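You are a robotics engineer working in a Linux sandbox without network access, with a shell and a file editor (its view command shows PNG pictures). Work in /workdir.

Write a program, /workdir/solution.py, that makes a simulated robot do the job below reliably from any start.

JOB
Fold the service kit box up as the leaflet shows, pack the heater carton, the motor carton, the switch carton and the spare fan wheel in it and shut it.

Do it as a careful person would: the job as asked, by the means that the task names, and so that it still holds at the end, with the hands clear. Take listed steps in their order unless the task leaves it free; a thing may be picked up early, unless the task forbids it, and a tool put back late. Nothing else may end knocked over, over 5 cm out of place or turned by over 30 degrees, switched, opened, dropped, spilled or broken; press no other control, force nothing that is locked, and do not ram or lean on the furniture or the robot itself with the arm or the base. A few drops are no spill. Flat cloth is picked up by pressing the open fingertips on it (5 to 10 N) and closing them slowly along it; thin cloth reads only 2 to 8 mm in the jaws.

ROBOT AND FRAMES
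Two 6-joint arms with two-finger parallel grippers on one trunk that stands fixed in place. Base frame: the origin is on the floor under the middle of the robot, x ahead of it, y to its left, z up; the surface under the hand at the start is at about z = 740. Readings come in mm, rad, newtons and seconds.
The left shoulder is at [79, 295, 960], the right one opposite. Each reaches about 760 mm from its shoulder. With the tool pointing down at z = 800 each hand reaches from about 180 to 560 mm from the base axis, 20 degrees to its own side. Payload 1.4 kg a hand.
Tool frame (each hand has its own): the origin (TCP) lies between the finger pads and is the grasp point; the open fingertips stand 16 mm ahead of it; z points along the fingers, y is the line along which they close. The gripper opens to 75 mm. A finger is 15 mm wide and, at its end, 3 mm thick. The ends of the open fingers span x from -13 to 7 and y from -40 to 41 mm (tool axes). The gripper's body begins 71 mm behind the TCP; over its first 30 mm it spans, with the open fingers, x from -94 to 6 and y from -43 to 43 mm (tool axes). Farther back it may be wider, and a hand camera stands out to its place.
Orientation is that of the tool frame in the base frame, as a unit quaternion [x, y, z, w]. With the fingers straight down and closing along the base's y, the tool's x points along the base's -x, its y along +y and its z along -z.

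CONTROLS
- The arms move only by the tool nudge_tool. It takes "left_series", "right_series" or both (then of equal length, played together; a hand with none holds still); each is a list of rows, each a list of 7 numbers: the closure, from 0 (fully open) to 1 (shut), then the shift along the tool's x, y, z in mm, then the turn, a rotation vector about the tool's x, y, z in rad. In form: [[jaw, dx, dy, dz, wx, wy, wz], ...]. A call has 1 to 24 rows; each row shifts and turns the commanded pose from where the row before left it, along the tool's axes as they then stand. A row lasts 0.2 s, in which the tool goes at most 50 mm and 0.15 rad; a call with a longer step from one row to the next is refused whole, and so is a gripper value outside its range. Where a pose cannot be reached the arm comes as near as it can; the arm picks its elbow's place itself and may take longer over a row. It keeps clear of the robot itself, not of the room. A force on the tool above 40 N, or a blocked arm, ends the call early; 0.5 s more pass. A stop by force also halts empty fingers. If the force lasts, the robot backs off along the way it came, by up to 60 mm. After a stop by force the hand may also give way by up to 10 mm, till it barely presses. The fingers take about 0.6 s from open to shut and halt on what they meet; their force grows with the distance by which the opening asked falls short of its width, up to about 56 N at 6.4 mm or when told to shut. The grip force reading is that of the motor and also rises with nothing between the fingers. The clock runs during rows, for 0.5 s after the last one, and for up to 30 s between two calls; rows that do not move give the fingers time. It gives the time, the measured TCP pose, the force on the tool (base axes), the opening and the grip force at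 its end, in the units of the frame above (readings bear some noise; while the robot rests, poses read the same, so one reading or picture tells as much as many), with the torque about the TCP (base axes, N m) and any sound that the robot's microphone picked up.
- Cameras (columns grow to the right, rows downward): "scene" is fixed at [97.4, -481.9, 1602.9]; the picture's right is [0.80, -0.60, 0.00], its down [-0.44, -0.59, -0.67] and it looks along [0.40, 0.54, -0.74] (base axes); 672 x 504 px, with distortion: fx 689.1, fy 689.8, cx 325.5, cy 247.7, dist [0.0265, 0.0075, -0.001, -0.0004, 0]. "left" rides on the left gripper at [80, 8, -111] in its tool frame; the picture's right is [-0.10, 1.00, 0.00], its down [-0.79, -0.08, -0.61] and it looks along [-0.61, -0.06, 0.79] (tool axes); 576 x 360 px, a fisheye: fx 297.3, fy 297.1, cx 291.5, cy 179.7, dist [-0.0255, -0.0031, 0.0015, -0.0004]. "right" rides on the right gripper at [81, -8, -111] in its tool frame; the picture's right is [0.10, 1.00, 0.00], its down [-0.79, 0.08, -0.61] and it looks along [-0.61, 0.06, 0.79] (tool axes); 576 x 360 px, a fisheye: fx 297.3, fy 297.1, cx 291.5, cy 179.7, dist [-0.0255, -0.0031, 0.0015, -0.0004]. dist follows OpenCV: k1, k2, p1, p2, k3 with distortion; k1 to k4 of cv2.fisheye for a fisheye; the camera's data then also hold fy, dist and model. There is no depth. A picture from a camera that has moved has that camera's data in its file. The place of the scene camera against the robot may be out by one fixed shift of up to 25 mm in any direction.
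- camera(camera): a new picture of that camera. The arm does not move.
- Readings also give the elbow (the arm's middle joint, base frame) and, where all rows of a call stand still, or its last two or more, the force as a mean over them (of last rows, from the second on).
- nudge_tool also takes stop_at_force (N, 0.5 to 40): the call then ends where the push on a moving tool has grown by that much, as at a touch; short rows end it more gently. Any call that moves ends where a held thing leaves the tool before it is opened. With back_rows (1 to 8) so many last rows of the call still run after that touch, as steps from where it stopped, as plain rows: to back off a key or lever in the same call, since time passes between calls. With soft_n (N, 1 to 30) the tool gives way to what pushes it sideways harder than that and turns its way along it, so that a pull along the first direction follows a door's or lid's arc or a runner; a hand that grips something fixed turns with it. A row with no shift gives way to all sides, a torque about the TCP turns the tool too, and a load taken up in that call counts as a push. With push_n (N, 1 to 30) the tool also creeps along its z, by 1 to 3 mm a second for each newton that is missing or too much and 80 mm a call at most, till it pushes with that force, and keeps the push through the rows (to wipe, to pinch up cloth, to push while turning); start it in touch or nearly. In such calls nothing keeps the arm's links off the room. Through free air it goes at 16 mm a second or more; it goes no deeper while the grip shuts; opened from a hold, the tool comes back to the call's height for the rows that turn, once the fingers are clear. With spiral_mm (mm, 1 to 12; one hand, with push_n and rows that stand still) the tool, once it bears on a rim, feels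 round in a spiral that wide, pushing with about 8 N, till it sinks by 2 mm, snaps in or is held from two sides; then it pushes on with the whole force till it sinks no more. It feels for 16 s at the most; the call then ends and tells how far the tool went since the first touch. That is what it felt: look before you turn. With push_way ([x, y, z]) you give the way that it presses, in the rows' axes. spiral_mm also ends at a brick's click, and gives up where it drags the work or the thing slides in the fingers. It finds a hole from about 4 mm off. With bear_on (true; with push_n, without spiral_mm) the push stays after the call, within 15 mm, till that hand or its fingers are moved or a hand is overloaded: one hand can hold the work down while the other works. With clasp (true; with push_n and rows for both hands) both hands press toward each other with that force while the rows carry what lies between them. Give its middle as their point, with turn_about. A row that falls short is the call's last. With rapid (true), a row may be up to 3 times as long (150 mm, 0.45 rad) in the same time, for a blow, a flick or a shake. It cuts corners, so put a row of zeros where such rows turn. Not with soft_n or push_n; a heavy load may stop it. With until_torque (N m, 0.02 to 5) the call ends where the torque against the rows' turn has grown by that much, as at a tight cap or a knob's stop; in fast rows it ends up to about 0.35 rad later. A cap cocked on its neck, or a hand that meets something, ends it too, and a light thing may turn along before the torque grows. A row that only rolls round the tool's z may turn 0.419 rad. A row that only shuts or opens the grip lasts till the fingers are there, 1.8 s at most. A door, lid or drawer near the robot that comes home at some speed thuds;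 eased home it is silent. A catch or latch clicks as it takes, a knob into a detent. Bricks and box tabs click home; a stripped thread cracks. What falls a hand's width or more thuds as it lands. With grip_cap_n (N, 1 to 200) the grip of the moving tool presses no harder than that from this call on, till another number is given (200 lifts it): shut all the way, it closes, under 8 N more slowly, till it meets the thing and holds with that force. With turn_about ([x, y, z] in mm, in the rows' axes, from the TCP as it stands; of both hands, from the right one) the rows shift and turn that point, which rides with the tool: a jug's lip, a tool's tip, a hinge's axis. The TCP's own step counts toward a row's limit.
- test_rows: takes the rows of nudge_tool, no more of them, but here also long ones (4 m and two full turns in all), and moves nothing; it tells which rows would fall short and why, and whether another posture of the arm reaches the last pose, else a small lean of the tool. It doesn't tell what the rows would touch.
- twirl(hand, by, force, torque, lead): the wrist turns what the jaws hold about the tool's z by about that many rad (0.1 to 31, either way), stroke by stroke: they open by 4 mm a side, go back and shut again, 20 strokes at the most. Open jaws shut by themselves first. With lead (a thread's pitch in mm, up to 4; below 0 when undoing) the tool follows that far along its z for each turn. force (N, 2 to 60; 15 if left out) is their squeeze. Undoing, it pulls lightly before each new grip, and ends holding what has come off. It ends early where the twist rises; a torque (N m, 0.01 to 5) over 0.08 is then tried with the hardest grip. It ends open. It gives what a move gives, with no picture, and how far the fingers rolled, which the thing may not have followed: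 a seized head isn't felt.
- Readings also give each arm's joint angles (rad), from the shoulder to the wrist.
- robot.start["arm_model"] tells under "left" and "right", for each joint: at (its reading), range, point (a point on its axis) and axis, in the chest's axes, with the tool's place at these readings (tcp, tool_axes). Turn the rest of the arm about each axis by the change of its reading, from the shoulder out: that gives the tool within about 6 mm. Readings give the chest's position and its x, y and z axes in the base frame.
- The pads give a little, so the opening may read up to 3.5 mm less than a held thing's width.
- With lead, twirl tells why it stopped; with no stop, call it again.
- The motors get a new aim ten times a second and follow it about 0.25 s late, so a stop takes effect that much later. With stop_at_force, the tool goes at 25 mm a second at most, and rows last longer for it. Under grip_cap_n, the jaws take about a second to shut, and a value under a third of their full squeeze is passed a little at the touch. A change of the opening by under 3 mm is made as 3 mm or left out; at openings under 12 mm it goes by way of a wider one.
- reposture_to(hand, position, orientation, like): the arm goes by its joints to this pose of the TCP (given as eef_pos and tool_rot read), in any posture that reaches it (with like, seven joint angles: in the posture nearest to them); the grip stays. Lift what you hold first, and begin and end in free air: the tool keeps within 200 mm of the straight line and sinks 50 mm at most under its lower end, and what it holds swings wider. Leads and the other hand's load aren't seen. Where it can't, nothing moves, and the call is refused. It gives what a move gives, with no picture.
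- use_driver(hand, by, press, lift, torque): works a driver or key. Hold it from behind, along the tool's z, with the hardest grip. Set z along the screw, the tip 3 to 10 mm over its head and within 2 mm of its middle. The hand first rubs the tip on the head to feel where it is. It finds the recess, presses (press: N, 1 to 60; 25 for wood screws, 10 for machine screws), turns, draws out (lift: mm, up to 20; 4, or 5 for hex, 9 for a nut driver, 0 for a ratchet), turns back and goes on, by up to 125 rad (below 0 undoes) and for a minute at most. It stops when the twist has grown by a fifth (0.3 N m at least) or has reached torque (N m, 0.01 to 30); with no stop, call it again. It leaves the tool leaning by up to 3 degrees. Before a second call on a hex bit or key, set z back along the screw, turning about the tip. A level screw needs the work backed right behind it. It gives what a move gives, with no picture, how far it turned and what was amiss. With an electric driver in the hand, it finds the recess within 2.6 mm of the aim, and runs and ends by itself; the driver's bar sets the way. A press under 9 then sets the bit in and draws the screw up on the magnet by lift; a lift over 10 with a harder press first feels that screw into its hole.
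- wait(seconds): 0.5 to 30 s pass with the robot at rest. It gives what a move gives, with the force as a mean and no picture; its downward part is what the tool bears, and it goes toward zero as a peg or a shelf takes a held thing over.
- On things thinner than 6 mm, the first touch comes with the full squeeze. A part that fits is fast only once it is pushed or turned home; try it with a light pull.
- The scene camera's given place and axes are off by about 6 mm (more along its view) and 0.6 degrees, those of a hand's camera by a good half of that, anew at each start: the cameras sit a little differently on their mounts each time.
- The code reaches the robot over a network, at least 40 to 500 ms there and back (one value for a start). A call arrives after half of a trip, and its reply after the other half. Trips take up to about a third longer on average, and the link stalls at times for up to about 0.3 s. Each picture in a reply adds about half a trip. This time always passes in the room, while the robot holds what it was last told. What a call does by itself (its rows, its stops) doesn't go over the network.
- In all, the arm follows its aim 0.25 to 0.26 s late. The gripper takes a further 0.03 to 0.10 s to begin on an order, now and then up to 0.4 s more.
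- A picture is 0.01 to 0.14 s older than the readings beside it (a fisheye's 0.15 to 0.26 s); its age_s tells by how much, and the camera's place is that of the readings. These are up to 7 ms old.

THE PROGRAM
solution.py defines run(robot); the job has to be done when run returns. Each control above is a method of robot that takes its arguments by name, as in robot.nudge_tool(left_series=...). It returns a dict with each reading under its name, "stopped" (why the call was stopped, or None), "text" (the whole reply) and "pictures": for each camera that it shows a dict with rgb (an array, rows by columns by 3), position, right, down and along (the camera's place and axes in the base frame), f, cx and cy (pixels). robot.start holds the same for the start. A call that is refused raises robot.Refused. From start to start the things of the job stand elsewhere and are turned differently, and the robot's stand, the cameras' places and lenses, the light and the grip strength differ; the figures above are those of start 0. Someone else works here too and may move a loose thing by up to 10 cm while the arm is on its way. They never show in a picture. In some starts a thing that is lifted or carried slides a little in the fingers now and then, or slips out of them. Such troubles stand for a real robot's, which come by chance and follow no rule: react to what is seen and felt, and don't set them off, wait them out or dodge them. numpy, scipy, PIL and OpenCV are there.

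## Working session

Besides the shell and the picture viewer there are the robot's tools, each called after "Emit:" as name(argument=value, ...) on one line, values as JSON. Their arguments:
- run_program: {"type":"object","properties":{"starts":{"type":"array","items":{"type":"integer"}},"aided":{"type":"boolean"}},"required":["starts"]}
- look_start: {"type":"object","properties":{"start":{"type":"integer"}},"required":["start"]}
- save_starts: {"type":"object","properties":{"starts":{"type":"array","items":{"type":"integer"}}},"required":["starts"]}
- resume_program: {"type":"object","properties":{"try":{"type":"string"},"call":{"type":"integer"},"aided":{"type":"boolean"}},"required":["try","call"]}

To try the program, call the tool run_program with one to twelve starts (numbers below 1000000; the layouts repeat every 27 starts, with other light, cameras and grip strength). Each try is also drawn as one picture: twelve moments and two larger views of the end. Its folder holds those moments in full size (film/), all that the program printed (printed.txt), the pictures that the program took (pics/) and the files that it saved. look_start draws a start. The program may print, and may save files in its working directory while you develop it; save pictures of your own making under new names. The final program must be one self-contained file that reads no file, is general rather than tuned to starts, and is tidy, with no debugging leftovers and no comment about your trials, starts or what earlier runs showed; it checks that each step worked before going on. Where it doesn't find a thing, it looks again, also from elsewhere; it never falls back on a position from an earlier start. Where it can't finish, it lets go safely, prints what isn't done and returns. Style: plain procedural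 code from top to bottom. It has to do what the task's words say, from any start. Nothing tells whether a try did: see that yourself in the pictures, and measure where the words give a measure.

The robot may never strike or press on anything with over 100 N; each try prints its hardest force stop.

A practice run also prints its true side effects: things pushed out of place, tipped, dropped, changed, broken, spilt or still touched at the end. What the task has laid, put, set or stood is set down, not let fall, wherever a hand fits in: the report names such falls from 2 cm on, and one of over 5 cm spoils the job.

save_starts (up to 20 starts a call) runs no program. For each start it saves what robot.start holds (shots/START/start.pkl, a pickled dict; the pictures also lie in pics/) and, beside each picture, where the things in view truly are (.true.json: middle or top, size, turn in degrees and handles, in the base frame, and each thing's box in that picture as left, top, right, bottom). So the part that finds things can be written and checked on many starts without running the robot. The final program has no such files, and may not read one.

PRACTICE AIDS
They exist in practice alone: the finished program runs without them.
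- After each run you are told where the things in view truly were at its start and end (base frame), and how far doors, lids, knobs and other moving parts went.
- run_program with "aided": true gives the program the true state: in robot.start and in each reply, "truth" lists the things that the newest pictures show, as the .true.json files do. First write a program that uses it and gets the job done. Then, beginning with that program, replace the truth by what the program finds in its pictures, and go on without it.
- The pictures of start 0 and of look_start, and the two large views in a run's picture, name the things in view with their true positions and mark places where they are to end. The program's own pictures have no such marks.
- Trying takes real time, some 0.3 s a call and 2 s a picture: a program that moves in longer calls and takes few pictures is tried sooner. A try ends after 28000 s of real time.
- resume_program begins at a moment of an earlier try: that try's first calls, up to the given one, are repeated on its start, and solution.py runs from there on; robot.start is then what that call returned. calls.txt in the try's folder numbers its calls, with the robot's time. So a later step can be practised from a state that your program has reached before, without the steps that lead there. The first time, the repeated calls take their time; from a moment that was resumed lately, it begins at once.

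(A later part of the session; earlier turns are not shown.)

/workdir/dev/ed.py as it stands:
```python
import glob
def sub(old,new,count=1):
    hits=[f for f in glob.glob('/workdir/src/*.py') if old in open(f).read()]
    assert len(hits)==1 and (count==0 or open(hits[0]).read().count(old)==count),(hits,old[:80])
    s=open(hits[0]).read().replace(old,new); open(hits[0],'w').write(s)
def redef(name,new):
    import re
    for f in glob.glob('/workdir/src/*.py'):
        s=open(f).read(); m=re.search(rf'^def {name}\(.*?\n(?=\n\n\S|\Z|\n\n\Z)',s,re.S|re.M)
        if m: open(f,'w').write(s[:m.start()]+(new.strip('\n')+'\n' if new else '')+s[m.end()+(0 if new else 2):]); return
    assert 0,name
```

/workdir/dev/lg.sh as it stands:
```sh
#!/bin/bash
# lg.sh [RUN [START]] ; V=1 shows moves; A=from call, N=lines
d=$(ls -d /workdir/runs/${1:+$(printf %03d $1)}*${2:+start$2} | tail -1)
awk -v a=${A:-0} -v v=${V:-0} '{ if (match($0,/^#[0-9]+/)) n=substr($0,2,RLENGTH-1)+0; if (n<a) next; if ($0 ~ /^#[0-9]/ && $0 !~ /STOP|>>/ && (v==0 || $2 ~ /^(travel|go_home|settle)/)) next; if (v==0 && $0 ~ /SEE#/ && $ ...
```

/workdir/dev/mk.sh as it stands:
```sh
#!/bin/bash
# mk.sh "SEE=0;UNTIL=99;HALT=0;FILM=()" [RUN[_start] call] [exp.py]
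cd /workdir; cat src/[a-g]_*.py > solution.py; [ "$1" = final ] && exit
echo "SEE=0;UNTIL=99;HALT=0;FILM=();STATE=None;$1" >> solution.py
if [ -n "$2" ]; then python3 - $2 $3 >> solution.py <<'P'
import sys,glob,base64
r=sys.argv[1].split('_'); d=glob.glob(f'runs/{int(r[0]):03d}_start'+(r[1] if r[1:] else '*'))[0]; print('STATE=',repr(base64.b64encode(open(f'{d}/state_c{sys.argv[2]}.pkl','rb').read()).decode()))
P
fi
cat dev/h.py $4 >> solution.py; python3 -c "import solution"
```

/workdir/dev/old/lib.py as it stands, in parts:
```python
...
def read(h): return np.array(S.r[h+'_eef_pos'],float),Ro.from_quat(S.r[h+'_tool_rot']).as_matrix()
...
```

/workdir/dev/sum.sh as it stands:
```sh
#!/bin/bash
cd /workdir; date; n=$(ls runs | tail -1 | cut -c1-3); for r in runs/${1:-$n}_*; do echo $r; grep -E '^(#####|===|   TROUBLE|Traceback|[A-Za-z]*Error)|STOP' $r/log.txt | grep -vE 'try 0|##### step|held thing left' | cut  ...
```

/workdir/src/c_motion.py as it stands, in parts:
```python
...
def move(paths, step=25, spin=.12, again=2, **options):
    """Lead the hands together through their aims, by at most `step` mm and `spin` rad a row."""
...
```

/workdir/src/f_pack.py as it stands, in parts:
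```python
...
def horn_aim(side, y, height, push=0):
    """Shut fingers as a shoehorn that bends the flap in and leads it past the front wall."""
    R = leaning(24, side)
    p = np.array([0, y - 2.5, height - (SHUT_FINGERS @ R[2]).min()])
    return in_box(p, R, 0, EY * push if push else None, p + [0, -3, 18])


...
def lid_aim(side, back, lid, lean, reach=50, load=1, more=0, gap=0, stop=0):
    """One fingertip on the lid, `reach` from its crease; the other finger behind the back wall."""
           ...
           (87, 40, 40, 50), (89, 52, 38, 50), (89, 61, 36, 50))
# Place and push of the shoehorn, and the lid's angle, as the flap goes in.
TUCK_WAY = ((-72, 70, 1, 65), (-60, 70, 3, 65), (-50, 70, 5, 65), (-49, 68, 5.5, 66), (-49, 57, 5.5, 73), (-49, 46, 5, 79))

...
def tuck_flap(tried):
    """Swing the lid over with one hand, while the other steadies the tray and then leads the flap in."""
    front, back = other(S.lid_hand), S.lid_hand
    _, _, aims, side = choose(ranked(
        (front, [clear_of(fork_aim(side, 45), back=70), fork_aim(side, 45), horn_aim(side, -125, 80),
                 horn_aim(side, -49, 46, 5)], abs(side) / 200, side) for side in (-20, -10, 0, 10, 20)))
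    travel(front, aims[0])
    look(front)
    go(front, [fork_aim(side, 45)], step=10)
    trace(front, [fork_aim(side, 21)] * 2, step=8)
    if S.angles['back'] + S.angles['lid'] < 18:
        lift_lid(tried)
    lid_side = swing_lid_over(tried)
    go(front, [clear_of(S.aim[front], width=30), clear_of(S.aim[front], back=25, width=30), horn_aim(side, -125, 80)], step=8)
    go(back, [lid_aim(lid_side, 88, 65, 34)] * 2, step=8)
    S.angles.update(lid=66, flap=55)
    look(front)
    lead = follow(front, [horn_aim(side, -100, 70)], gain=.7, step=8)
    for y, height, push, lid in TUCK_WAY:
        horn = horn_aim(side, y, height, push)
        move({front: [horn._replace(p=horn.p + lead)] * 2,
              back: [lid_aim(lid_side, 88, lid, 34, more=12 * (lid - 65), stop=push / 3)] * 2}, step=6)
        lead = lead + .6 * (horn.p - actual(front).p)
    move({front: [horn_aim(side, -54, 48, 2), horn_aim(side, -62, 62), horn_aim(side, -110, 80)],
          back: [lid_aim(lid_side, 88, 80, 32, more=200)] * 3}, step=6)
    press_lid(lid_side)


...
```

View /workdir/v/s.png

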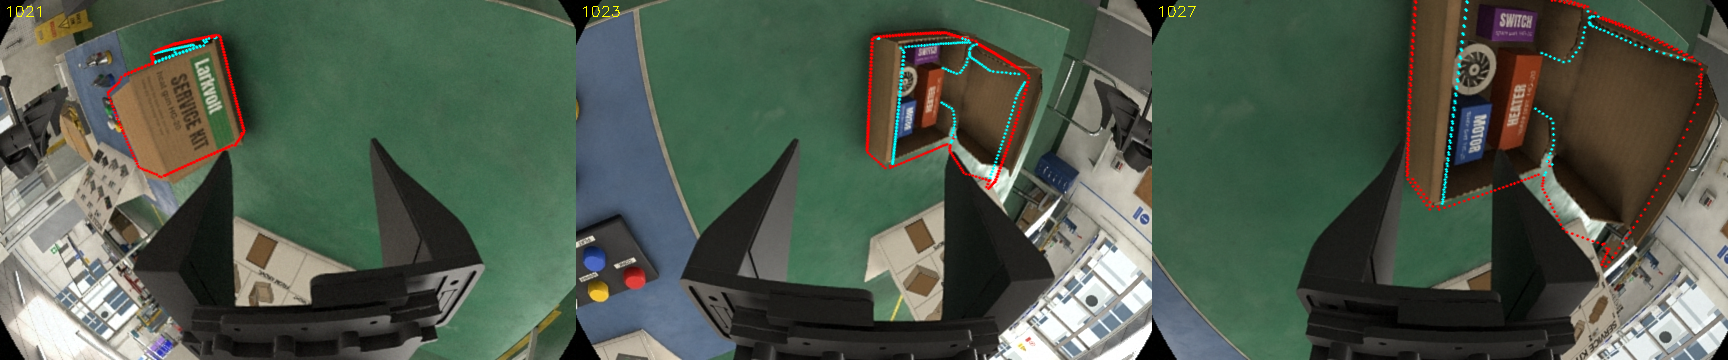

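```bash
cd /workdir; grep -E '#####|=== shut' runs/107_start8/log.txt; cat > /tmp/e.py <<'E'
exec(open('/workdir/dev/ed.py').read())
sub("""# Place and push of the shoehorn, and the lid's angle, as the flap goes in.
TUCK_WAY = ((-72, 70, 1, 65), (-60, 70, 3, 65), (-50, 70, 5, 65), (-49, 68, 5.5, 66), (-49, 57, 5.5, 73), (-49, 46, 5, 79))""",
"""# Place and push of the shoehorn, and the lid's angle and the extra torque on it, as the flap goes in.
TUCK_WAY = ((-72, 70, 1, 65, 0), (-60, 70, 3, 65, 0), (-50, 70, 4.5, 65, 0), (-49, 68, 4.5, 66, 30),
            (-49, 57, 4.5, 73, 130), (-50, 47, 4, 79, 260), (-53, 46, 2.5, 82, 380), (-55, 46, 1.5, 84, 450))""")
sub("""    for y, height, push, lid in TUCK_WAY:""","""    for y, height, push, lid, more in TUCK_WAY:""")
sub("more=12 * (lid - 65), stop=push / 3)","more=more, stop=push / 3)")
sub("""    move({front: [horn_aim(side, -54, 48, 2), horn_aim(side, -62, 62), horn_aim(side, -110, 80)],
          back: [lid_aim(lid_side, 88, 80, 32, more=200)] * 3}, step=6)""",
"""    move({front: [horn_aim(side, -57, 52), horn_aim(side, -64, 64), horn_aim(side, -110, 80)],
          back: [lid_aim(lid_side, 88, 84, 32, more=300)] * 3}, step=6)""")
E
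python3 /tmp/e.py; dev/mk.sh "SEE=2;HALT=0;UNTIL=99;FILM=()" 107_8 971
```

```text
##### step 5 fold the front wall (call 506) t=851
##### step 6 fold the back wall (call 600) t=1024
##### step 7 fold the wings and the flap (call 640) t=1098
##### step 8 pack the parts (call 841) t=1497
##### step 9 shut the box (call 971) t=1683
=== shut the lid try 0 (call 971, step 9)
=== shut the lid try 1 (call 1023, step 9)
=== shut the lid try 2 (call 1050, step 9)
=== shut the lid try 3 (call 1080, step 9)
=== shut the lid try 4 (call 1120, step 9)
##### END 1158 t=1979
```

Emit:
resume_program(try="107_start8", call=971, aided=true)

```text
start 8: the program ran to its end; ended at 1796 s after 59 calls; force stops 0; side effects: none; picture: runs/108_start8/film.png
truly, at the start (base frame, mm): service kit box middle [424.0, 187.0, 741.0], turned 26.0 degrees; heater carton middle [595.0, 535.0, 753.0], turned -94.0 degrees; service kit box inside top [423.0, 188.0, 743.0], turned 26.0 degrees; motor carton middle [645.0, 148.0, 753.0], turned -15.0 degrees; switch carton middle [486.0, -315.0, 751.0], turned 115.0 degrees; spare fan wheel middle [346.0, -251.0, 748.0], turned 64.0 degrees; service kit box back wall middle [382.0, 271.0, 741.0], turned to -0.0 degrees (shut 90.0, open 0.0); service kit box lid middle [343.0, 350.0, 741.0], turned to -0.0 degrees (shut 90.0, open 0.0); service kit box left back ear middle [283.0, 221.0, 741.0], turned to 0.0 degrees (shut 90.0, open 0.0); service kit box left lid wing middle [252.0, 309.0, 741.0], turned to 0.0 degrees (shut 90.0, open 0.0); service kit box right back ear middle [482.0, 319.0, 741.0], turned to 0.0 degrees (shut 90.0, open 0.0); service kit box left side middle [324.0, 138.0, 741.0], turned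 to 0.0 degrees (shut 90.0, open 0.0); service kit box right lid wing middle [432.0, 397.0, 741.0], turned to 0.0 degrees (shut 90.0, open 0.0); service kit box lid flap middle [306.0, 426.0, 741.0], turned to 0.0 degrees (shut 90.0, open 0.0); service kit box right side middle [523.0, 236.0, 741.0], turned to -0.0 degrees (shut 90.0, open 0.0); service kit box front wall middle [465.0, 102.0, 741.0], turned to -0.0 degrees (shut 90.0, open 0.0)
truly, at the end (base frame, mm): service kit box wall top middle [407.0, -125.0, 791.0], turned to 83.5 degrees (shut 90.0, open 0.0); service kit box front wall middle [407.0, -129.0, 766.0], turned to 89.4 degrees (shut 90.0, open 0.0); service kit box inner wall middle [406.0, -122.0, 767.0], turned to 95.6 degrees (shut 90.0, open 0.0); yellow banded nozzle middle [320.0, -500.0, 763.0], turned -90.0 degrees; service kit box left side middle [315.0, -67.0, 766.0], turned to 89.8 degrees (shut 90.0, open 0.0); service kit box left lid wing middle [322.0, -61.0, 769.0], turned to 97.8 degrees (shut 90.0, open 0.0); service kit box lid middle [401.0, -53.0, 787.0], turned to 95.3 degrees (shut 90.0, open 0.0); blue banded nozzle middle [395.0, -540.0, 767.0], turned -90.0 degrees; service kit box right side middle [488.0, -52.0, 766.0], turned to 89.8 degrees (shut 90.0, open 0.0); service kit box back wall middle [395.0, 10.0, 766.0], turned to 87.7 degrees (shut 90.0, open 0.0); red banded nozzle middle [320.0, -580.0, 767.0], turned -90.0 degrees; green banded nozzle middle [395.0, -630.0, 770.0], turned -90.0 degrees; white banded nozzle middle [320.0, -660.0, 770.0], turned -90.0 degrees; nozzle holder middle [530.0, -590.0, 754.0], turned -90.0 degrees
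truly, parts that move: service kit box back wall turns from 90 (shut) to 0 (open) degrees: -0 at the start, -0.1 to 90.6 on the way, 87.7 at the end; service kit box lid turns from 90 (shut) to 0 (open) degrees: -0 at the start, -1.8 to 95.3 on the way, 95.3 at the end; service kit box left back ear turns from 90 (shut) to 0 (open) degrees: 0 at the start, 0 to 172 on the way, 89.6 at the end; service kit box left lid wing turns from 90 (shut) to 0 (open) degrees: 0 at the start, 0 to 172 on the way, 97.8 at the end; service kit box right back ear turns from 90 (shut) to 0 (open) degrees: 0 at the start, 0 to 159.1 on the way, 89.6 at the end; service kit box left side turns from 90 (shut) to 0 (open) degrees: 0 at the start, 0 to 89.8 on the way, 89.8 at the end; service kit box right lid wing turns from 90 (shut) to 0 (open) degrees: 0 at the start, 0 to 172 on the way, 98.3 at the end; service kit box lid flap turns from 90 (shut) to 0 (open) degrees: 0 at the start, 0 to 119.8 on the way, 84.4 at the end
```

```bash
cd /workdir; V=1 A=999 N=22 dev/lg.sh 108 8 | sed -E 's/<(shut_lid|tuck_flap)//'; grep -E 'SEE#' runs/107_start8/log.txt | awk '$2 ~ /look/' | sed -E 's/look:[0-9]+<//' | head -48 | cut -c4-100 | awk 'NR%2==0'
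```

```text
#999 tuck_flap r:1,-126,78 e1,2,-3 F-2,0,-1 o0 g38 | lid=55 flap=50
#1000 tuck_flap l:3,49,53 e3,-1,-6 F2,1,4 o54 g0 | lid=62
   SEE#1002 look 403,-54,95 back=92 lid=60 err [1.3, 0.6, 1.3] FBE=85/92 tip -2,1,5
#1003 tuck_flap r:-1,-103,74 e-1,0,3 F4,0,1 o0 g39
#1004 tuck_flap l:3,52,52 e3,3,-7 F-1,2,4 o57 g0 r:1,-78,71 e1,-4,1 F0,-3,0 o0 g39 | lid=64 flap=57
#1005 tuck_flap l:3,53,54 e3,3,-5 F-1,4,5 o57 g0 r:1,-64,67 e1,-4,-3 F-3,-2,-2 o0 g39 | lid=60 flap=84
#1006 tuck_flap l:3,51,58 e3,1,-1 F0,4,5 o57 g0 r:1,-47,70 e2,2,-2 F-3,-2,-2 o0 g38 | lid=55 flap=110
#1007 tuck_flap l:3,51,57 e3,1,-1 F0,4,6 o57 g0 r:1,-47,70 e2,4,-1 F0,-2,-1 o0 g38
#1008 tuck_flap l:2,49,52 e2,1,1 F0,4,8 o60 g1 r:1,-48,59 e2,6,0 F1,-2,-1 o0 g39 | lid=60 flap=114
#1009 tuck_flap l:2,47,47 e2,0,1 F0,4,11 o60 g2 r:1,-52,45 e3,5,-3 F0,-1,-2 o0 g39 | lid=67 flap=112
#1010 tuck_flap l:2,50,34 e2,3,-10 F-2,1,12 o60 g3 r:0,-58,44 e3,2,-6 F1,0,1 o0 g39 | back=87 lid=88 flap=108 NBE=89 FBE=89
#1011 tuck_flap l:2,50,33 e2,3,-8 F1,2,14 o61 g3 r:0,-59,44 e3,2,-8 F1,1,-1 o0 g39
#1012 tuck_flap l:2,51,30 e2,5,-13 F1,1,10 o60 g2 r:3,-113,77 e3,-1,-4 F-1,0,-2 o0 g38 | lid=95 flap=84
#1013 press_lid l:2,52,32 e2,6,-9 F1,1,9 o60 g2
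#1014 press_lid l:2,49,107 e2,2,-22 F-1,0,-1 o60 g0
#1015 press_lid l:1,48,124 e1,1,-5 F1,1,0 o60 g0
   SEE#1025 review<press_lid 403,-60,95 back=86 lid=91 FBE=81 err [1.2, 0.9, -0.2] FBE=81/90
##### END 1025 t=1771
   SEE#1030 review:890 402,-61,95 back=86 lid=91 err [0.6, 0.3, -0.1] FBE=81/90
SEE#557 push 402,-38,86  err [-1.2, -1.8, 0.4]  tip 1,0,0
SEE#604 crease_back_wall 404,-38,86  err [0.1, -1.4, 0.5]  tip 0,0,1
SEE#647 ratchet 406,-39,86 FBE=86 err [-1.3, -1.6, 0.1]  tip 0,1,-1
SEE#660 ratchet 406,-38,87 NW=23 err [-0.2, -0.8, -0.4]  tip -1,0,-1
SEE#672 ratchet 406,-38,87 NW=51 err [-0.3, -1.7, -0.0] FBE=84/89 tip -1,1,-1
SEE#697 push 405,-37,87  err [-1.0, -1.4, 0.3]  tip 1,0,0
SEE#740 ratchet 400,-46,92 NW=99 err [-0.0, -0.8, -0.1]  tip 0,0,0
SEE#753 ratchet 402,-44,93 FW=38 err [1.3, 0.6, 0.8]  tip 0,0,0
SEE#778 push 400,-47,92 NW=98 err [-0.5, -1.8, 0.3]  tip 0,-1,1
SEE#811 ratchet 400,-47,94 flap=15 err [0.3, 0.2, 0.1]  tip 0,-1,0
SEE#823 ratchet 400,-47,94 flap=31 err [0.5, 0.4, -0.0]  tip 0,0,1
SEE#975 tuck_flap 399,-45,94 NW=99 err [-0.8, 1.6, 0.2]  tip 0,0,4
SEE#988 lift_lid 403,-50,94 back=13 lid=1 flap=53 err [2.1, -0.6, 0.3] back=13/4 tip 1,0,-1
SEE#1027 tuck_flap 401,-59,95 NW=88 err [0.1, 1.6, 1.1] back=90/66 lid=0/48 flap=83/50 NW=88/98 B
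SEE#1054 tuck_flap 409,-70,110  err [3.6, 39.6, 12.7] back=66/52 lid=58/49 flap=0/51 NBE=100/92 F
SEE#1084 tuck_flap 405,-84,97 NW=98 err [-4.7, 36.6, -0.1] lid=59/49 flap=0/51 NBE=104/94 FBE=102
SEE#1124 tuck_flap 419,-153,99 FBE=96 err [-0.2, 1.4, 1.0] back=90/52 lid=0/47 flap=88/64 NBE=101
```

```bash
cd /workdir; dev/mk.sh "SEE=2;HALT=0;UNTIL=99;FILM=()"
```

```text
(no output)
```

Emit:
run_program(starts=[12,2,14], aided=true)

```text
start 12: the program ran to its end; ended at 1697 s after 879 calls; force stops 0; side effects: none; picture: runs/109_start12/film.png
truly, at the start (base frame, mm): service kit box middle [515.0, -73.0, 741.0], turned 38.0 degrees; heater carton middle [657.0, 289.0, 753.0], turned 54.0 degrees; service kit box inside top [513.0, -72.0, 743.0], turned 38.0 degrees; motor carton middle [633.0, 182.0, 753.0], turned -94.0 degrees; switch carton middle [472.0, -325.0, 751.0], turned 164.0 degrees; spare fan wheel middle [390.0, -333.0, 748.0], turned -94.0 degrees; service kit box left back ear middle [370.0, -69.0, 741.0], turned to 0.0 degrees (shut 90.0, open 0.0); service kit box left side middle [427.0, -142.0, 741.0], turned to -0.0 degrees (shut 90.0, open 0.0); service kit box left lid wing middle [321.0, 10.0, 741.0], turned to 0.0 degrees (shut 90.0, open 0.0); service kit box left front ear middle [486.0, -217.0, 741.0], turned to -0.0 degrees (shut 90.0, open 0.0); service kit box back wall middle [456.0, 0.0, 741.0], turned to -0.0 degrees (shut 90.0, open 0.0); service kit box lid middle [401.0, 70.0, 741.0], turned to -0.0 degrees (shut 90.0, open 0.0); service kit box front wall middle [573.0, -147.0, 741.0], turned to -0.0 degrees (shut 90.0, open 0.0); service kit box lid flap middle [349.0, 135.0, 741.0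], turned to 0.0 degrees (shut 90.0, open 0.0); service kit box wall top middle [590.0, -169.0, 741.0], turned to -0.0 degrees (shut 90.0, open 0.0); service kit box inner wall middle [607.0, -190.0, 741.0], turned to 0.0 degrees (shut 90.0, open 0.0)
truly, at the end (base frame, mm): service kit box middle [398.0, -49.0, 741.0], turned 4.0 degrees; heater carton middle [657.0, 289.0, 753.0], turned 54.0 degrees; service kit box inside top [398.0, -47.0, 743.0], turned 4.0 degrees; motor carton middle [633.0, 182.0, 753.0], turned -94.0 degrees; switch carton middle [472.0, -325.0, 751.0], turned 164.0 degrees; spare fan wheel middle [390.0, -333.0, 748.0], turned -94.0 degrees; service kit box lid flap middle [378.0, 205.0, 769.0], turned to 61.2 degrees (shut 90.0, open 0.0); service kit box left lid wing middle [305.0, 129.0, 766.0], turned to 99.2 degrees (shut 90.0, open 0.0); service kit box wall top middle [403.0, -114.0, 791.0], turned to 84.8 degrees (shut 90.0, open 0.0); service kit box lid middle [384.0, 133.0, 748.0], turned to -0.6 degrees (shut 90.0, open 0.0); service kit box front wall middle [404.0, -118.0, 766.0], turned to 89.4 degrees (shut 90.0, open 0.0); service kit box inner wall middle [403.0, -111.0, 767.0], turned to 94.3 degrees (shut 90.0, open 0.0); service kit box right lid wing middle [462.0, 141.0, 766.0], turned to 99.9 degrees (shut 90.0, open 0.0); service kit box left side middle [312.0, -55.0, 766.0], turned to 89.4 degrees (shut 90.0, open 0.0); service kit box back wall middle [391.0, 45.0, 743.0], turned to 3.6 degrees (shut 90.0, open 0.0); service kit box left back ear middle [334.0, 10.0, 766.0], turned to 95.6 degrees (shut 90.0, open 0.0)
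truly, parts that move: service kit box left back ear turns from 90 (shut) to 0 (open) degrees: 0 at the start, -1.1 to 172 on the way, 95.6 at the end; service kit box left side turns from 90 (shut) to 0 (open) degrees: -0 at the start, -0 to 123.4 on the way, 89.4 at the end; service kit box left lid wing turns from 90 (shut) to 0 (open) degrees: 0 at the start, 0 to 172 on the way, 99.2 at the end; service kit box left front ear turns from 90 (shut) to 0 (open) degrees: -0 at the start, -1.1 to 150.2 on the way, 89.6 at the end; service kit box back wall turns from 90 (shut) to 0 (open) degrees: -0 at the start, -1.1 to 86.2 on the way, 3.6 at the end; service kit box lid turns from 90 (shut) to 0 (open) degrees: -0 at the start, -2 to 0.2 on the way, -0.6 at the end; service kit box front wall turns from 90 (shut) to 0 (open) degrees: -0 at the start, -0.2 to 91.9 on the way, 89.4 at the end; service kit box lid flap turns from 90 (shut) to 0 (open) degrees: 0 at the start, 0 to 115.2 on the way, 61.2 at the end
Could not pack the heater carton this time: the heater carton is no longer there
Could not pack the heater carton this time: the heater carton is no longer there
Could not pack the heater carton this time: the heater carton is no longer there
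Could not pack the heater carton this time: the heater carton is no longer there
Could not pack the heater carton this time: the heater carton is no longer there

start 2: the program ran to its end; ended at 2381 s after 1201 calls; force stops 0; side effects: none; picture: runs/109_start2/film.png
truly, at the start (base frame, mm): service kit box middle [456.0, -67.0, 741.0], turned -170.0 degrees; heater carton middle [696.0, 70.0, 753.0], turned -30.0 degrees; service kit box inside top [456.0, -69.0, 743.0], turned -170.0 degrees; motor carton middle [268.0, 73.0, 753.0], turned 128.0 degrees; switch carton middle [260.0, -146.0, 751.0], turned -55.0 degrees; spare fan wheel middle [301.0, -318.0, 748.0], turned -27.0 degrees; service kit box right lid wing middle [388.0, -266.0, 741.0], turned to 0.0 degrees (shut 90.0, open 0.0); service kit box right back ear middle [362.0, -177.0, 741.0], turned to 0.0 degrees (shut 90.0, open 0.0); service kit box right front ear middle [330.0, 8.0, 741.0], turned to -0.0 degrees (shut 90.0, open 0.0); service kit box right side middle [346.0, -86.0, 741.0], turned to -0.0 degrees (shut 90.0, open 0.0); service kit box lid middle [486.0, -247.0, 741.0], turned to -0.0 degrees (shut 90.0, open 0.0); service kit box inner wall middle [431.0, 80.0, 741.0], turned to 0.0 degrees (shut 90.0, open 0.0); service kit box back wall middle [471.0, -159.0, 741.0], turned to -0.0 degrees (shut 90.0, open 0.0); service kit box wall top middle [435.0, 53.0, 741.0], turned to -0.0 degrees (shut 90.0, open 0.0); service kit box front wall middle [440.0, 26.0, 741.0], turned to -0.0 degrees (shut 90.0, open 0.0); service kit box lid flap middle [500.0, -329.0, 741.0], turned to 0.0 degrees (shut 90.0, open 0.0)
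truly, at the end (base frame, mm): service kit box wall top middle [404.0, 125.0, 791.0], turned to 84.6 degrees (shut 90.0, open 0.0); service kit box front wall middle [404.0, 129.0, 766.0], turned to 89.4 degrees (shut 90.0, open 0.0); service kit box inner wall middle [404.0, 122.0, 767.0], turned to 94.5 degrees (shut 90.0, open 0.0); service kit box right side middle [313.0, 66.0, 766.0], turned to 89.7 degrees (shut 90.0, open 0.0); service kit box right lid wing middle [317.0, 60.0, 769.0], turned to 88.3 degrees (shut 90.0, open 0.0); service kit box lid middle [399.0, 53.0, 787.0], turned to 95.3 degrees (shut 90.0, open 0.0); service kit box left side middle [486.0, 54.0, 766.0], turned to 89.8 degrees (shut 90.0, open 0.0); service kit box back wall middle [394.0, -10.0, 766.0], turned to 87.6 degrees (shut 90.0, open 0.0); leaflet middle [731.0, -216.0, 873.0], turned -97.0 degrees
truly, parts that move: service kit box right lid wing turns from 90 (shut) to 0 (open) degrees: 0 at the start, 0 to 155.9 on the way, 88.3 at the end; service kit box right back ear turns from 90 (shut) to 0 (open) degrees: 0 at the start, -1.1 to 172 on the way, 89.5 at the end; service kit box right front ear turns from 90 (shut) to 0 (open) degrees: -0 at the start, -1.1 to 153.5 on the way, 89.6 at the end; service kit box right side turns from 90 (shut) to 0 (open) degrees: -0 at the start, -0 to 122.8 on the way, 89.7 at the end; service kit box lid turns from 90 (shut) to 0 (open) degrees: -0 at the start, -1.8 to 95.3 on the way, 95.3 at the end; service kit box inner wall turns from 90 (shut) to 0 (open) degrees: 0 at the start, 0 to 122.7 on the way, 94.5 at the end; service kit box back wall turns from 90 (shut) to 0 (open) degrees: -0 at the start, -1.6 to 90.7 on the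 way, 87.6 at the end; service kit box wall top turns from 90 (shut) to 0 (open) degrees: -0 at the start, -0.3 to 89.4 on the way, 84.6 at the end
Could not fold the far side this time: stopped in row 22 (right hand): the arm was blocked (hand on something outside); the commanded pose is now the measured one

start 14: the program ran to its end; ended at 2176 s after 1184 calls; force stops 3, the hardest at 40 N; side effects: none; picture: runs/109_start14/film.png
truly, at the start (base frame, mm): service kit box middle [480.0, 86.0, 741.0], turned -173.0 degrees; heater carton middle [370.0, 356.0, 753.0], turned -175.0 degrees; service kit box inside top [480.0, 84.0, 743.0], turned -173.0 degrees; motor carton middle [560.0, 330.0, 753.0], turned -53.0 degrees; switch carton middle [300.0, -122.0, 751.0], turned -45.0 degrees; spare fan wheel middle [638.0, -204.0, 748.0], turned 2.0 degrees; service kit box right back ear middle [381.0, -20.0, 741.0], turned to 0.0 degrees (shut 90.0, open 0.0); service kit box right lid wing middle [402.0, -110.0, 741.0], turned to 0.0 degrees (shut 90.0, open 0.0); service kit box right front ear middle [359.0, 167.0, 741.0], turned to -0.0 degrees (shut 90.0, open 0.0); service kit box right side middle [370.0, 73.0, 741.0], turned to -0.0 degrees (shut 90.0, open 0.0); service kit box back wall middle [491.0, -7.0, 741.0], turned to -0.0 degrees (shut 90.0, open 0.0); service kit box front wall middle [469.0, 179.0, 741.0], turned to -0.0 degrees (shut 90.0, open 0.0); service kit box wall top middle [466.0, 207.0, 741.0], turned to -0.0 degrees (shut 90.0, open 0.0); service kit box lid middle [501.0, -95.0, 741.0], turned to -0.0 degrees (shut 90.0, open 0.0); service kit box inner wall middle [463.0, 234.0, 741.0], turned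 to 0.0 degrees (shut 90.0, open 0.0); service kit box lid flap middle [511.0, -179.0, 741.0], turned to 0.0 degrees (shut 90.0, open 0.0)
truly, at the end (base frame, mm): service kit box wall top middle [406.0, 130.0, 791.0], turned to 84.8 degrees (shut 90.0, open 0.0); service kit box front wall middle [406.0, 133.0, 766.0], turned to 89.4 degrees (shut 90.0, open 0.0); service kit box inner wall middle [406.0, 126.0, 767.0], turned to 94.3 degrees (shut 90.0, open 0.0); service kit box right side middle [315.0, 69.0, 766.0], turned to 89.7 degrees (shut 90.0, open 0.0); service kit box right lid wing middle [322.0, 64.0, 769.0], turned to 97.1 degrees (shut 90.0, open 0.0); service kit box lid middle [401.0, 57.0, 788.0], turned to 94.8 degrees (shut 90.0, open 0.0); yellow banded nozzle middle [320.0, -550.0, 763.0], turned -90.0 degrees; service kit box left side middle [488.0, 59.0, 766.0], turned to 89.7 degrees (shut 90.0, open 0.0); service kit box back wall middle [398.0, -6.0, 766.0], turned to 87.6 degrees (shut 90.0, open 0.0); blue banded nozzle middle [395.0, -590.0, 767.0], turned -90.0 degrees; red banded nozzle middle [320.0, -630.0, 767.0], turned -90.0 degrees; green banded nozzle middle [395.0, -680.0, 770.0], turned -90.0 degrees
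truly, parts that move: service kit box right back ear turns from 90 (shut) to 0 (open) degrees: 0 at the start, -0.9 to 172 on the way, 89.5 at the end; service kit box right lid wing turns from 90 (shut) to 0 (open) degrees: 0 at the start, 0 to 172 on the way, 97.1 at the end; service kit box right front ear turns from 90 (shut) to 0 (open) degrees: -0 at the start, -1 to 155 on the way, 89.6 at the end; service kit box right side turns from 90 (shut) to 0 (open) degrees: -0 at the start, -0 to 122.9 on the way, 89.7 at the end; service kit box back wall turns from 90 (shut) to 0 (open) degrees: -0 at the start, -1 to 90.6 on the way, 87.6 at the end; service kit box front wall turns from 90 (shut) to 0 (open) degrees: -0 at the start, -0.1 to 93.3 on the way, 89.4 at the end; service kit box wall top turns from 90 (shut) to 0 (open) degrees: -0 at the start, -0.3 to 89.5 on the way, 84.8 at the end; service kit box lid turns from 90 (shut) to 0 (open) degrees: -0 at the start, -1.8 to 94.8 on the way, 94.8 at the end
Could not fold the near side this time: stopped in row 7 (left hand): the force on the tool passed its limit at 40 N (the readings are from after the stop); the commanded pose is now the measured one
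Could not fold the near side this time: stopped in row 7 (left hand): the force on the tool passed its limit at 40 N (the readings are from after the stop); the commanded pose is now the measured one
Could not pack the switch carton this time: the switch carton has been moved
Could not shut the lid this time: stopped in row 9 (right hand): the force on the tool passed its limit at 40 N (the readings are from after the stop); the commanded pose is now the measured one
```

```bash
cd /workdir; dev/sum.sh 109
```

```text
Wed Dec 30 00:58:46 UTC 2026
runs/109_start12
   TROUBLE the heater carton is no longer there
=== pack the heater carton try 1 (call 758, step 8)
=== pack the heater carton try 2 (call 776, step 8)
   TROUBLE the heater carton is no longer there
=== pack the heater carton try 3 (call 788, step 8)
=== pack the heater carton try 4 (call 806, step 8)
   TROUBLE the heater carton is no longer there
=== pack the heater carton try 5 (call 818, step 8)
=== pack the heater carton try 6 (call 836, step 8)
   TROUBLE the heater carton is no longer there
=== pack the heater carton try 7 (call 848, step 8)
=== pack the heater carton try 8 (call 866, step 8)
   TROUBLE the heater carton is no longer there
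##### FAILED GiveUp('pack the heater carton')
runs/109_start14
#108 ratchet:1308<raise_side l:111,-37,3 e0,-2,0 F1,0,0 o46 g0 |  STOP stopped in row 7 (left hand): the force on the tool passed 
   TROUBLE stopped in row 7 (left hand): the force on the tool passed its limit at 40 N (the readings are from after the stop); th
=== fold the near side try 1 (call 120, step 2)
#128 ratchet:1308<raise_side l:112,0,4 e1,0,1 F0,-1,0 o46 g0 | NS=4 STOP stopped in row 7 (left hand): the force on the tool passe
   TROUBLE stopped in row 7 (left hand): the force on the tool passed its limit at 40 N (the readings are from after the stop); th
=== fold the near side try 2 (call 140, step 2)
=== fold the near wing try 1 (call 721, step 7)
   TROUBLE the switch carton has been moved
=== pack the switch carton try 1 (call 1011, step 8)
=== pack the spare fan wheel try 1 (call 1063, step 8)
#1112 swing_lid_over:1865<tuck_flap r:-9,254,18 e-9,96,-78 F0,-1,0 o45 g0 |  STOP stopped in row 9 (right hand): the force on the 
   TROUBLE stopped in row 9 (right hand): the force on the tool passed its limit at 40 N (the readings are from after the stop); t
=== shut the lid try 1 (call 1124, step 9)
##### END 1179 t=2150
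runs/109_start2
#278 ratchet:1314<raise_side r:-98,37,7 e-3,2,-7 F1,0,1 o0 g0 |  STOP stopped in row 22 (right hand): the arm was blocked (hand on
   TROUBLE stopped in row 22 (right hand): the arm was blocked (hand on something outside); the commanded pose is now the measured
=== fold the far side try 1 (call 286, step 3)
=== fold the near wing try 1 (call 763, step 7)
=== pack the heater carton try 1 (call 1031, step 8)
##### END 1196 t=2355
```

```bash
cd /workdir && ls src dev && wc -l src/* && cat dev/mk.sh && cat dev/lg.sh && cat dev/sum.sh
```

```text
dev:
cal_G.pkl
cal_a.pkl
cal_b.pkl
cal_c.pkl
cal_d.pkl
crop.py
ed.py
h.py
lg.sh
mk.sh
off.py
old
sheet.py
show.py
sph.pkl
sum.sh
t1.py
t_box.py
t_cal0.py
t_cal1.py
t_cal2.py
t_cal3.py
t_cal4.py
t_cal5.py
t_grid.py
t_pack.py
t_part.py
t_plan.py
t_true.py
t_why.py

src:
a_base.py
b_box.py
c_motion.py
d_vision.py
e_fold.py
f_pack.py
g_run.py
  185 src/a_base.py
  106 src/b_box.py
  266 src/c_motion.py
  539 src/d_vision.py
  508 src/e_fold.py
  317 src/f_pack.py
   95 src/g_run.py
 2016 total
#!/bin/bash
# mk.sh "SEE=0;UNTIL=99;HALT=0;FILM=()" [RUN[_start] call] [exp.py]
cd /workdir; cat src/[a-g]_*.py > solution.py; [ "$1" = final ] && exit
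echo "SEE=0;UNTIL=99;HALT=0;FILM=();STATE=None;$1" >> solution.py
if [ -n "$2" ]; then python3 - $2 $3 >> solution.py <<'P'
import sys,glob,base64
r=sys.argv[1].split('_'); d=glob.glob(f'runs/{int(r[0]):03d}_start'+(r[1] if r[1:] else '*'))[0]; print('STATE=',repr(base64.b64encode(open(f'{d}/state_c{sys.argv[2]}.pkl','rb').read()).decode()))
P
fi
cat dev/h.py $4 >> solution.py; python3 -c "import solution"
#!/bin/bash
# lg.sh [RUN [START]] ; V=1 shows moves; A=from call, N=lines
d=$(ls -d /workdir/runs/${1:+$(printf %03d $1)}*${2:+start$2} | tail -1)
awk -v a=${A:-0} -v v=${V:-0} '{ if (match($0,/^#[0-9]+/)) n=substr($0,2,RLENGTH-1)+0; if (n<a) next; if ($0 ~ /^#[0-9]/ && $0 !~ /STOP|>>/ && (v==0 || $2 ~ /^(travel|go_home|settle)/)) next; if (v==0 && $0 ~ /SEE#/ && $0 !~ /BAD|review/) next; print }' $d/log.txt | grep -v -E "${X:-^zzz}" | sed -E 's/ o0 g4.//g; s/ \| *$//; s/np.float64//g; s/:[0-9]+</</; s/<logged//; s/<finish//; s/\.0,/,/g' | cut -c1-${W:-150} | if [ -n "$A" ]; then head -${N:-60}; else tail -${N:-60}; fi
#!/bin/bash
cd /workdir; date; n=$(ls runs | tail -1 | cut -c1-3); for r in runs/${1:-$n}_*; do echo $r; grep -E '^(#####|===|   TROUBLE|Traceback|[A-Za-z]*Error)|STOP' $r/log.txt | grep -vE 'try 0|##### step|held thing left' | cut -c1-130; done
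```

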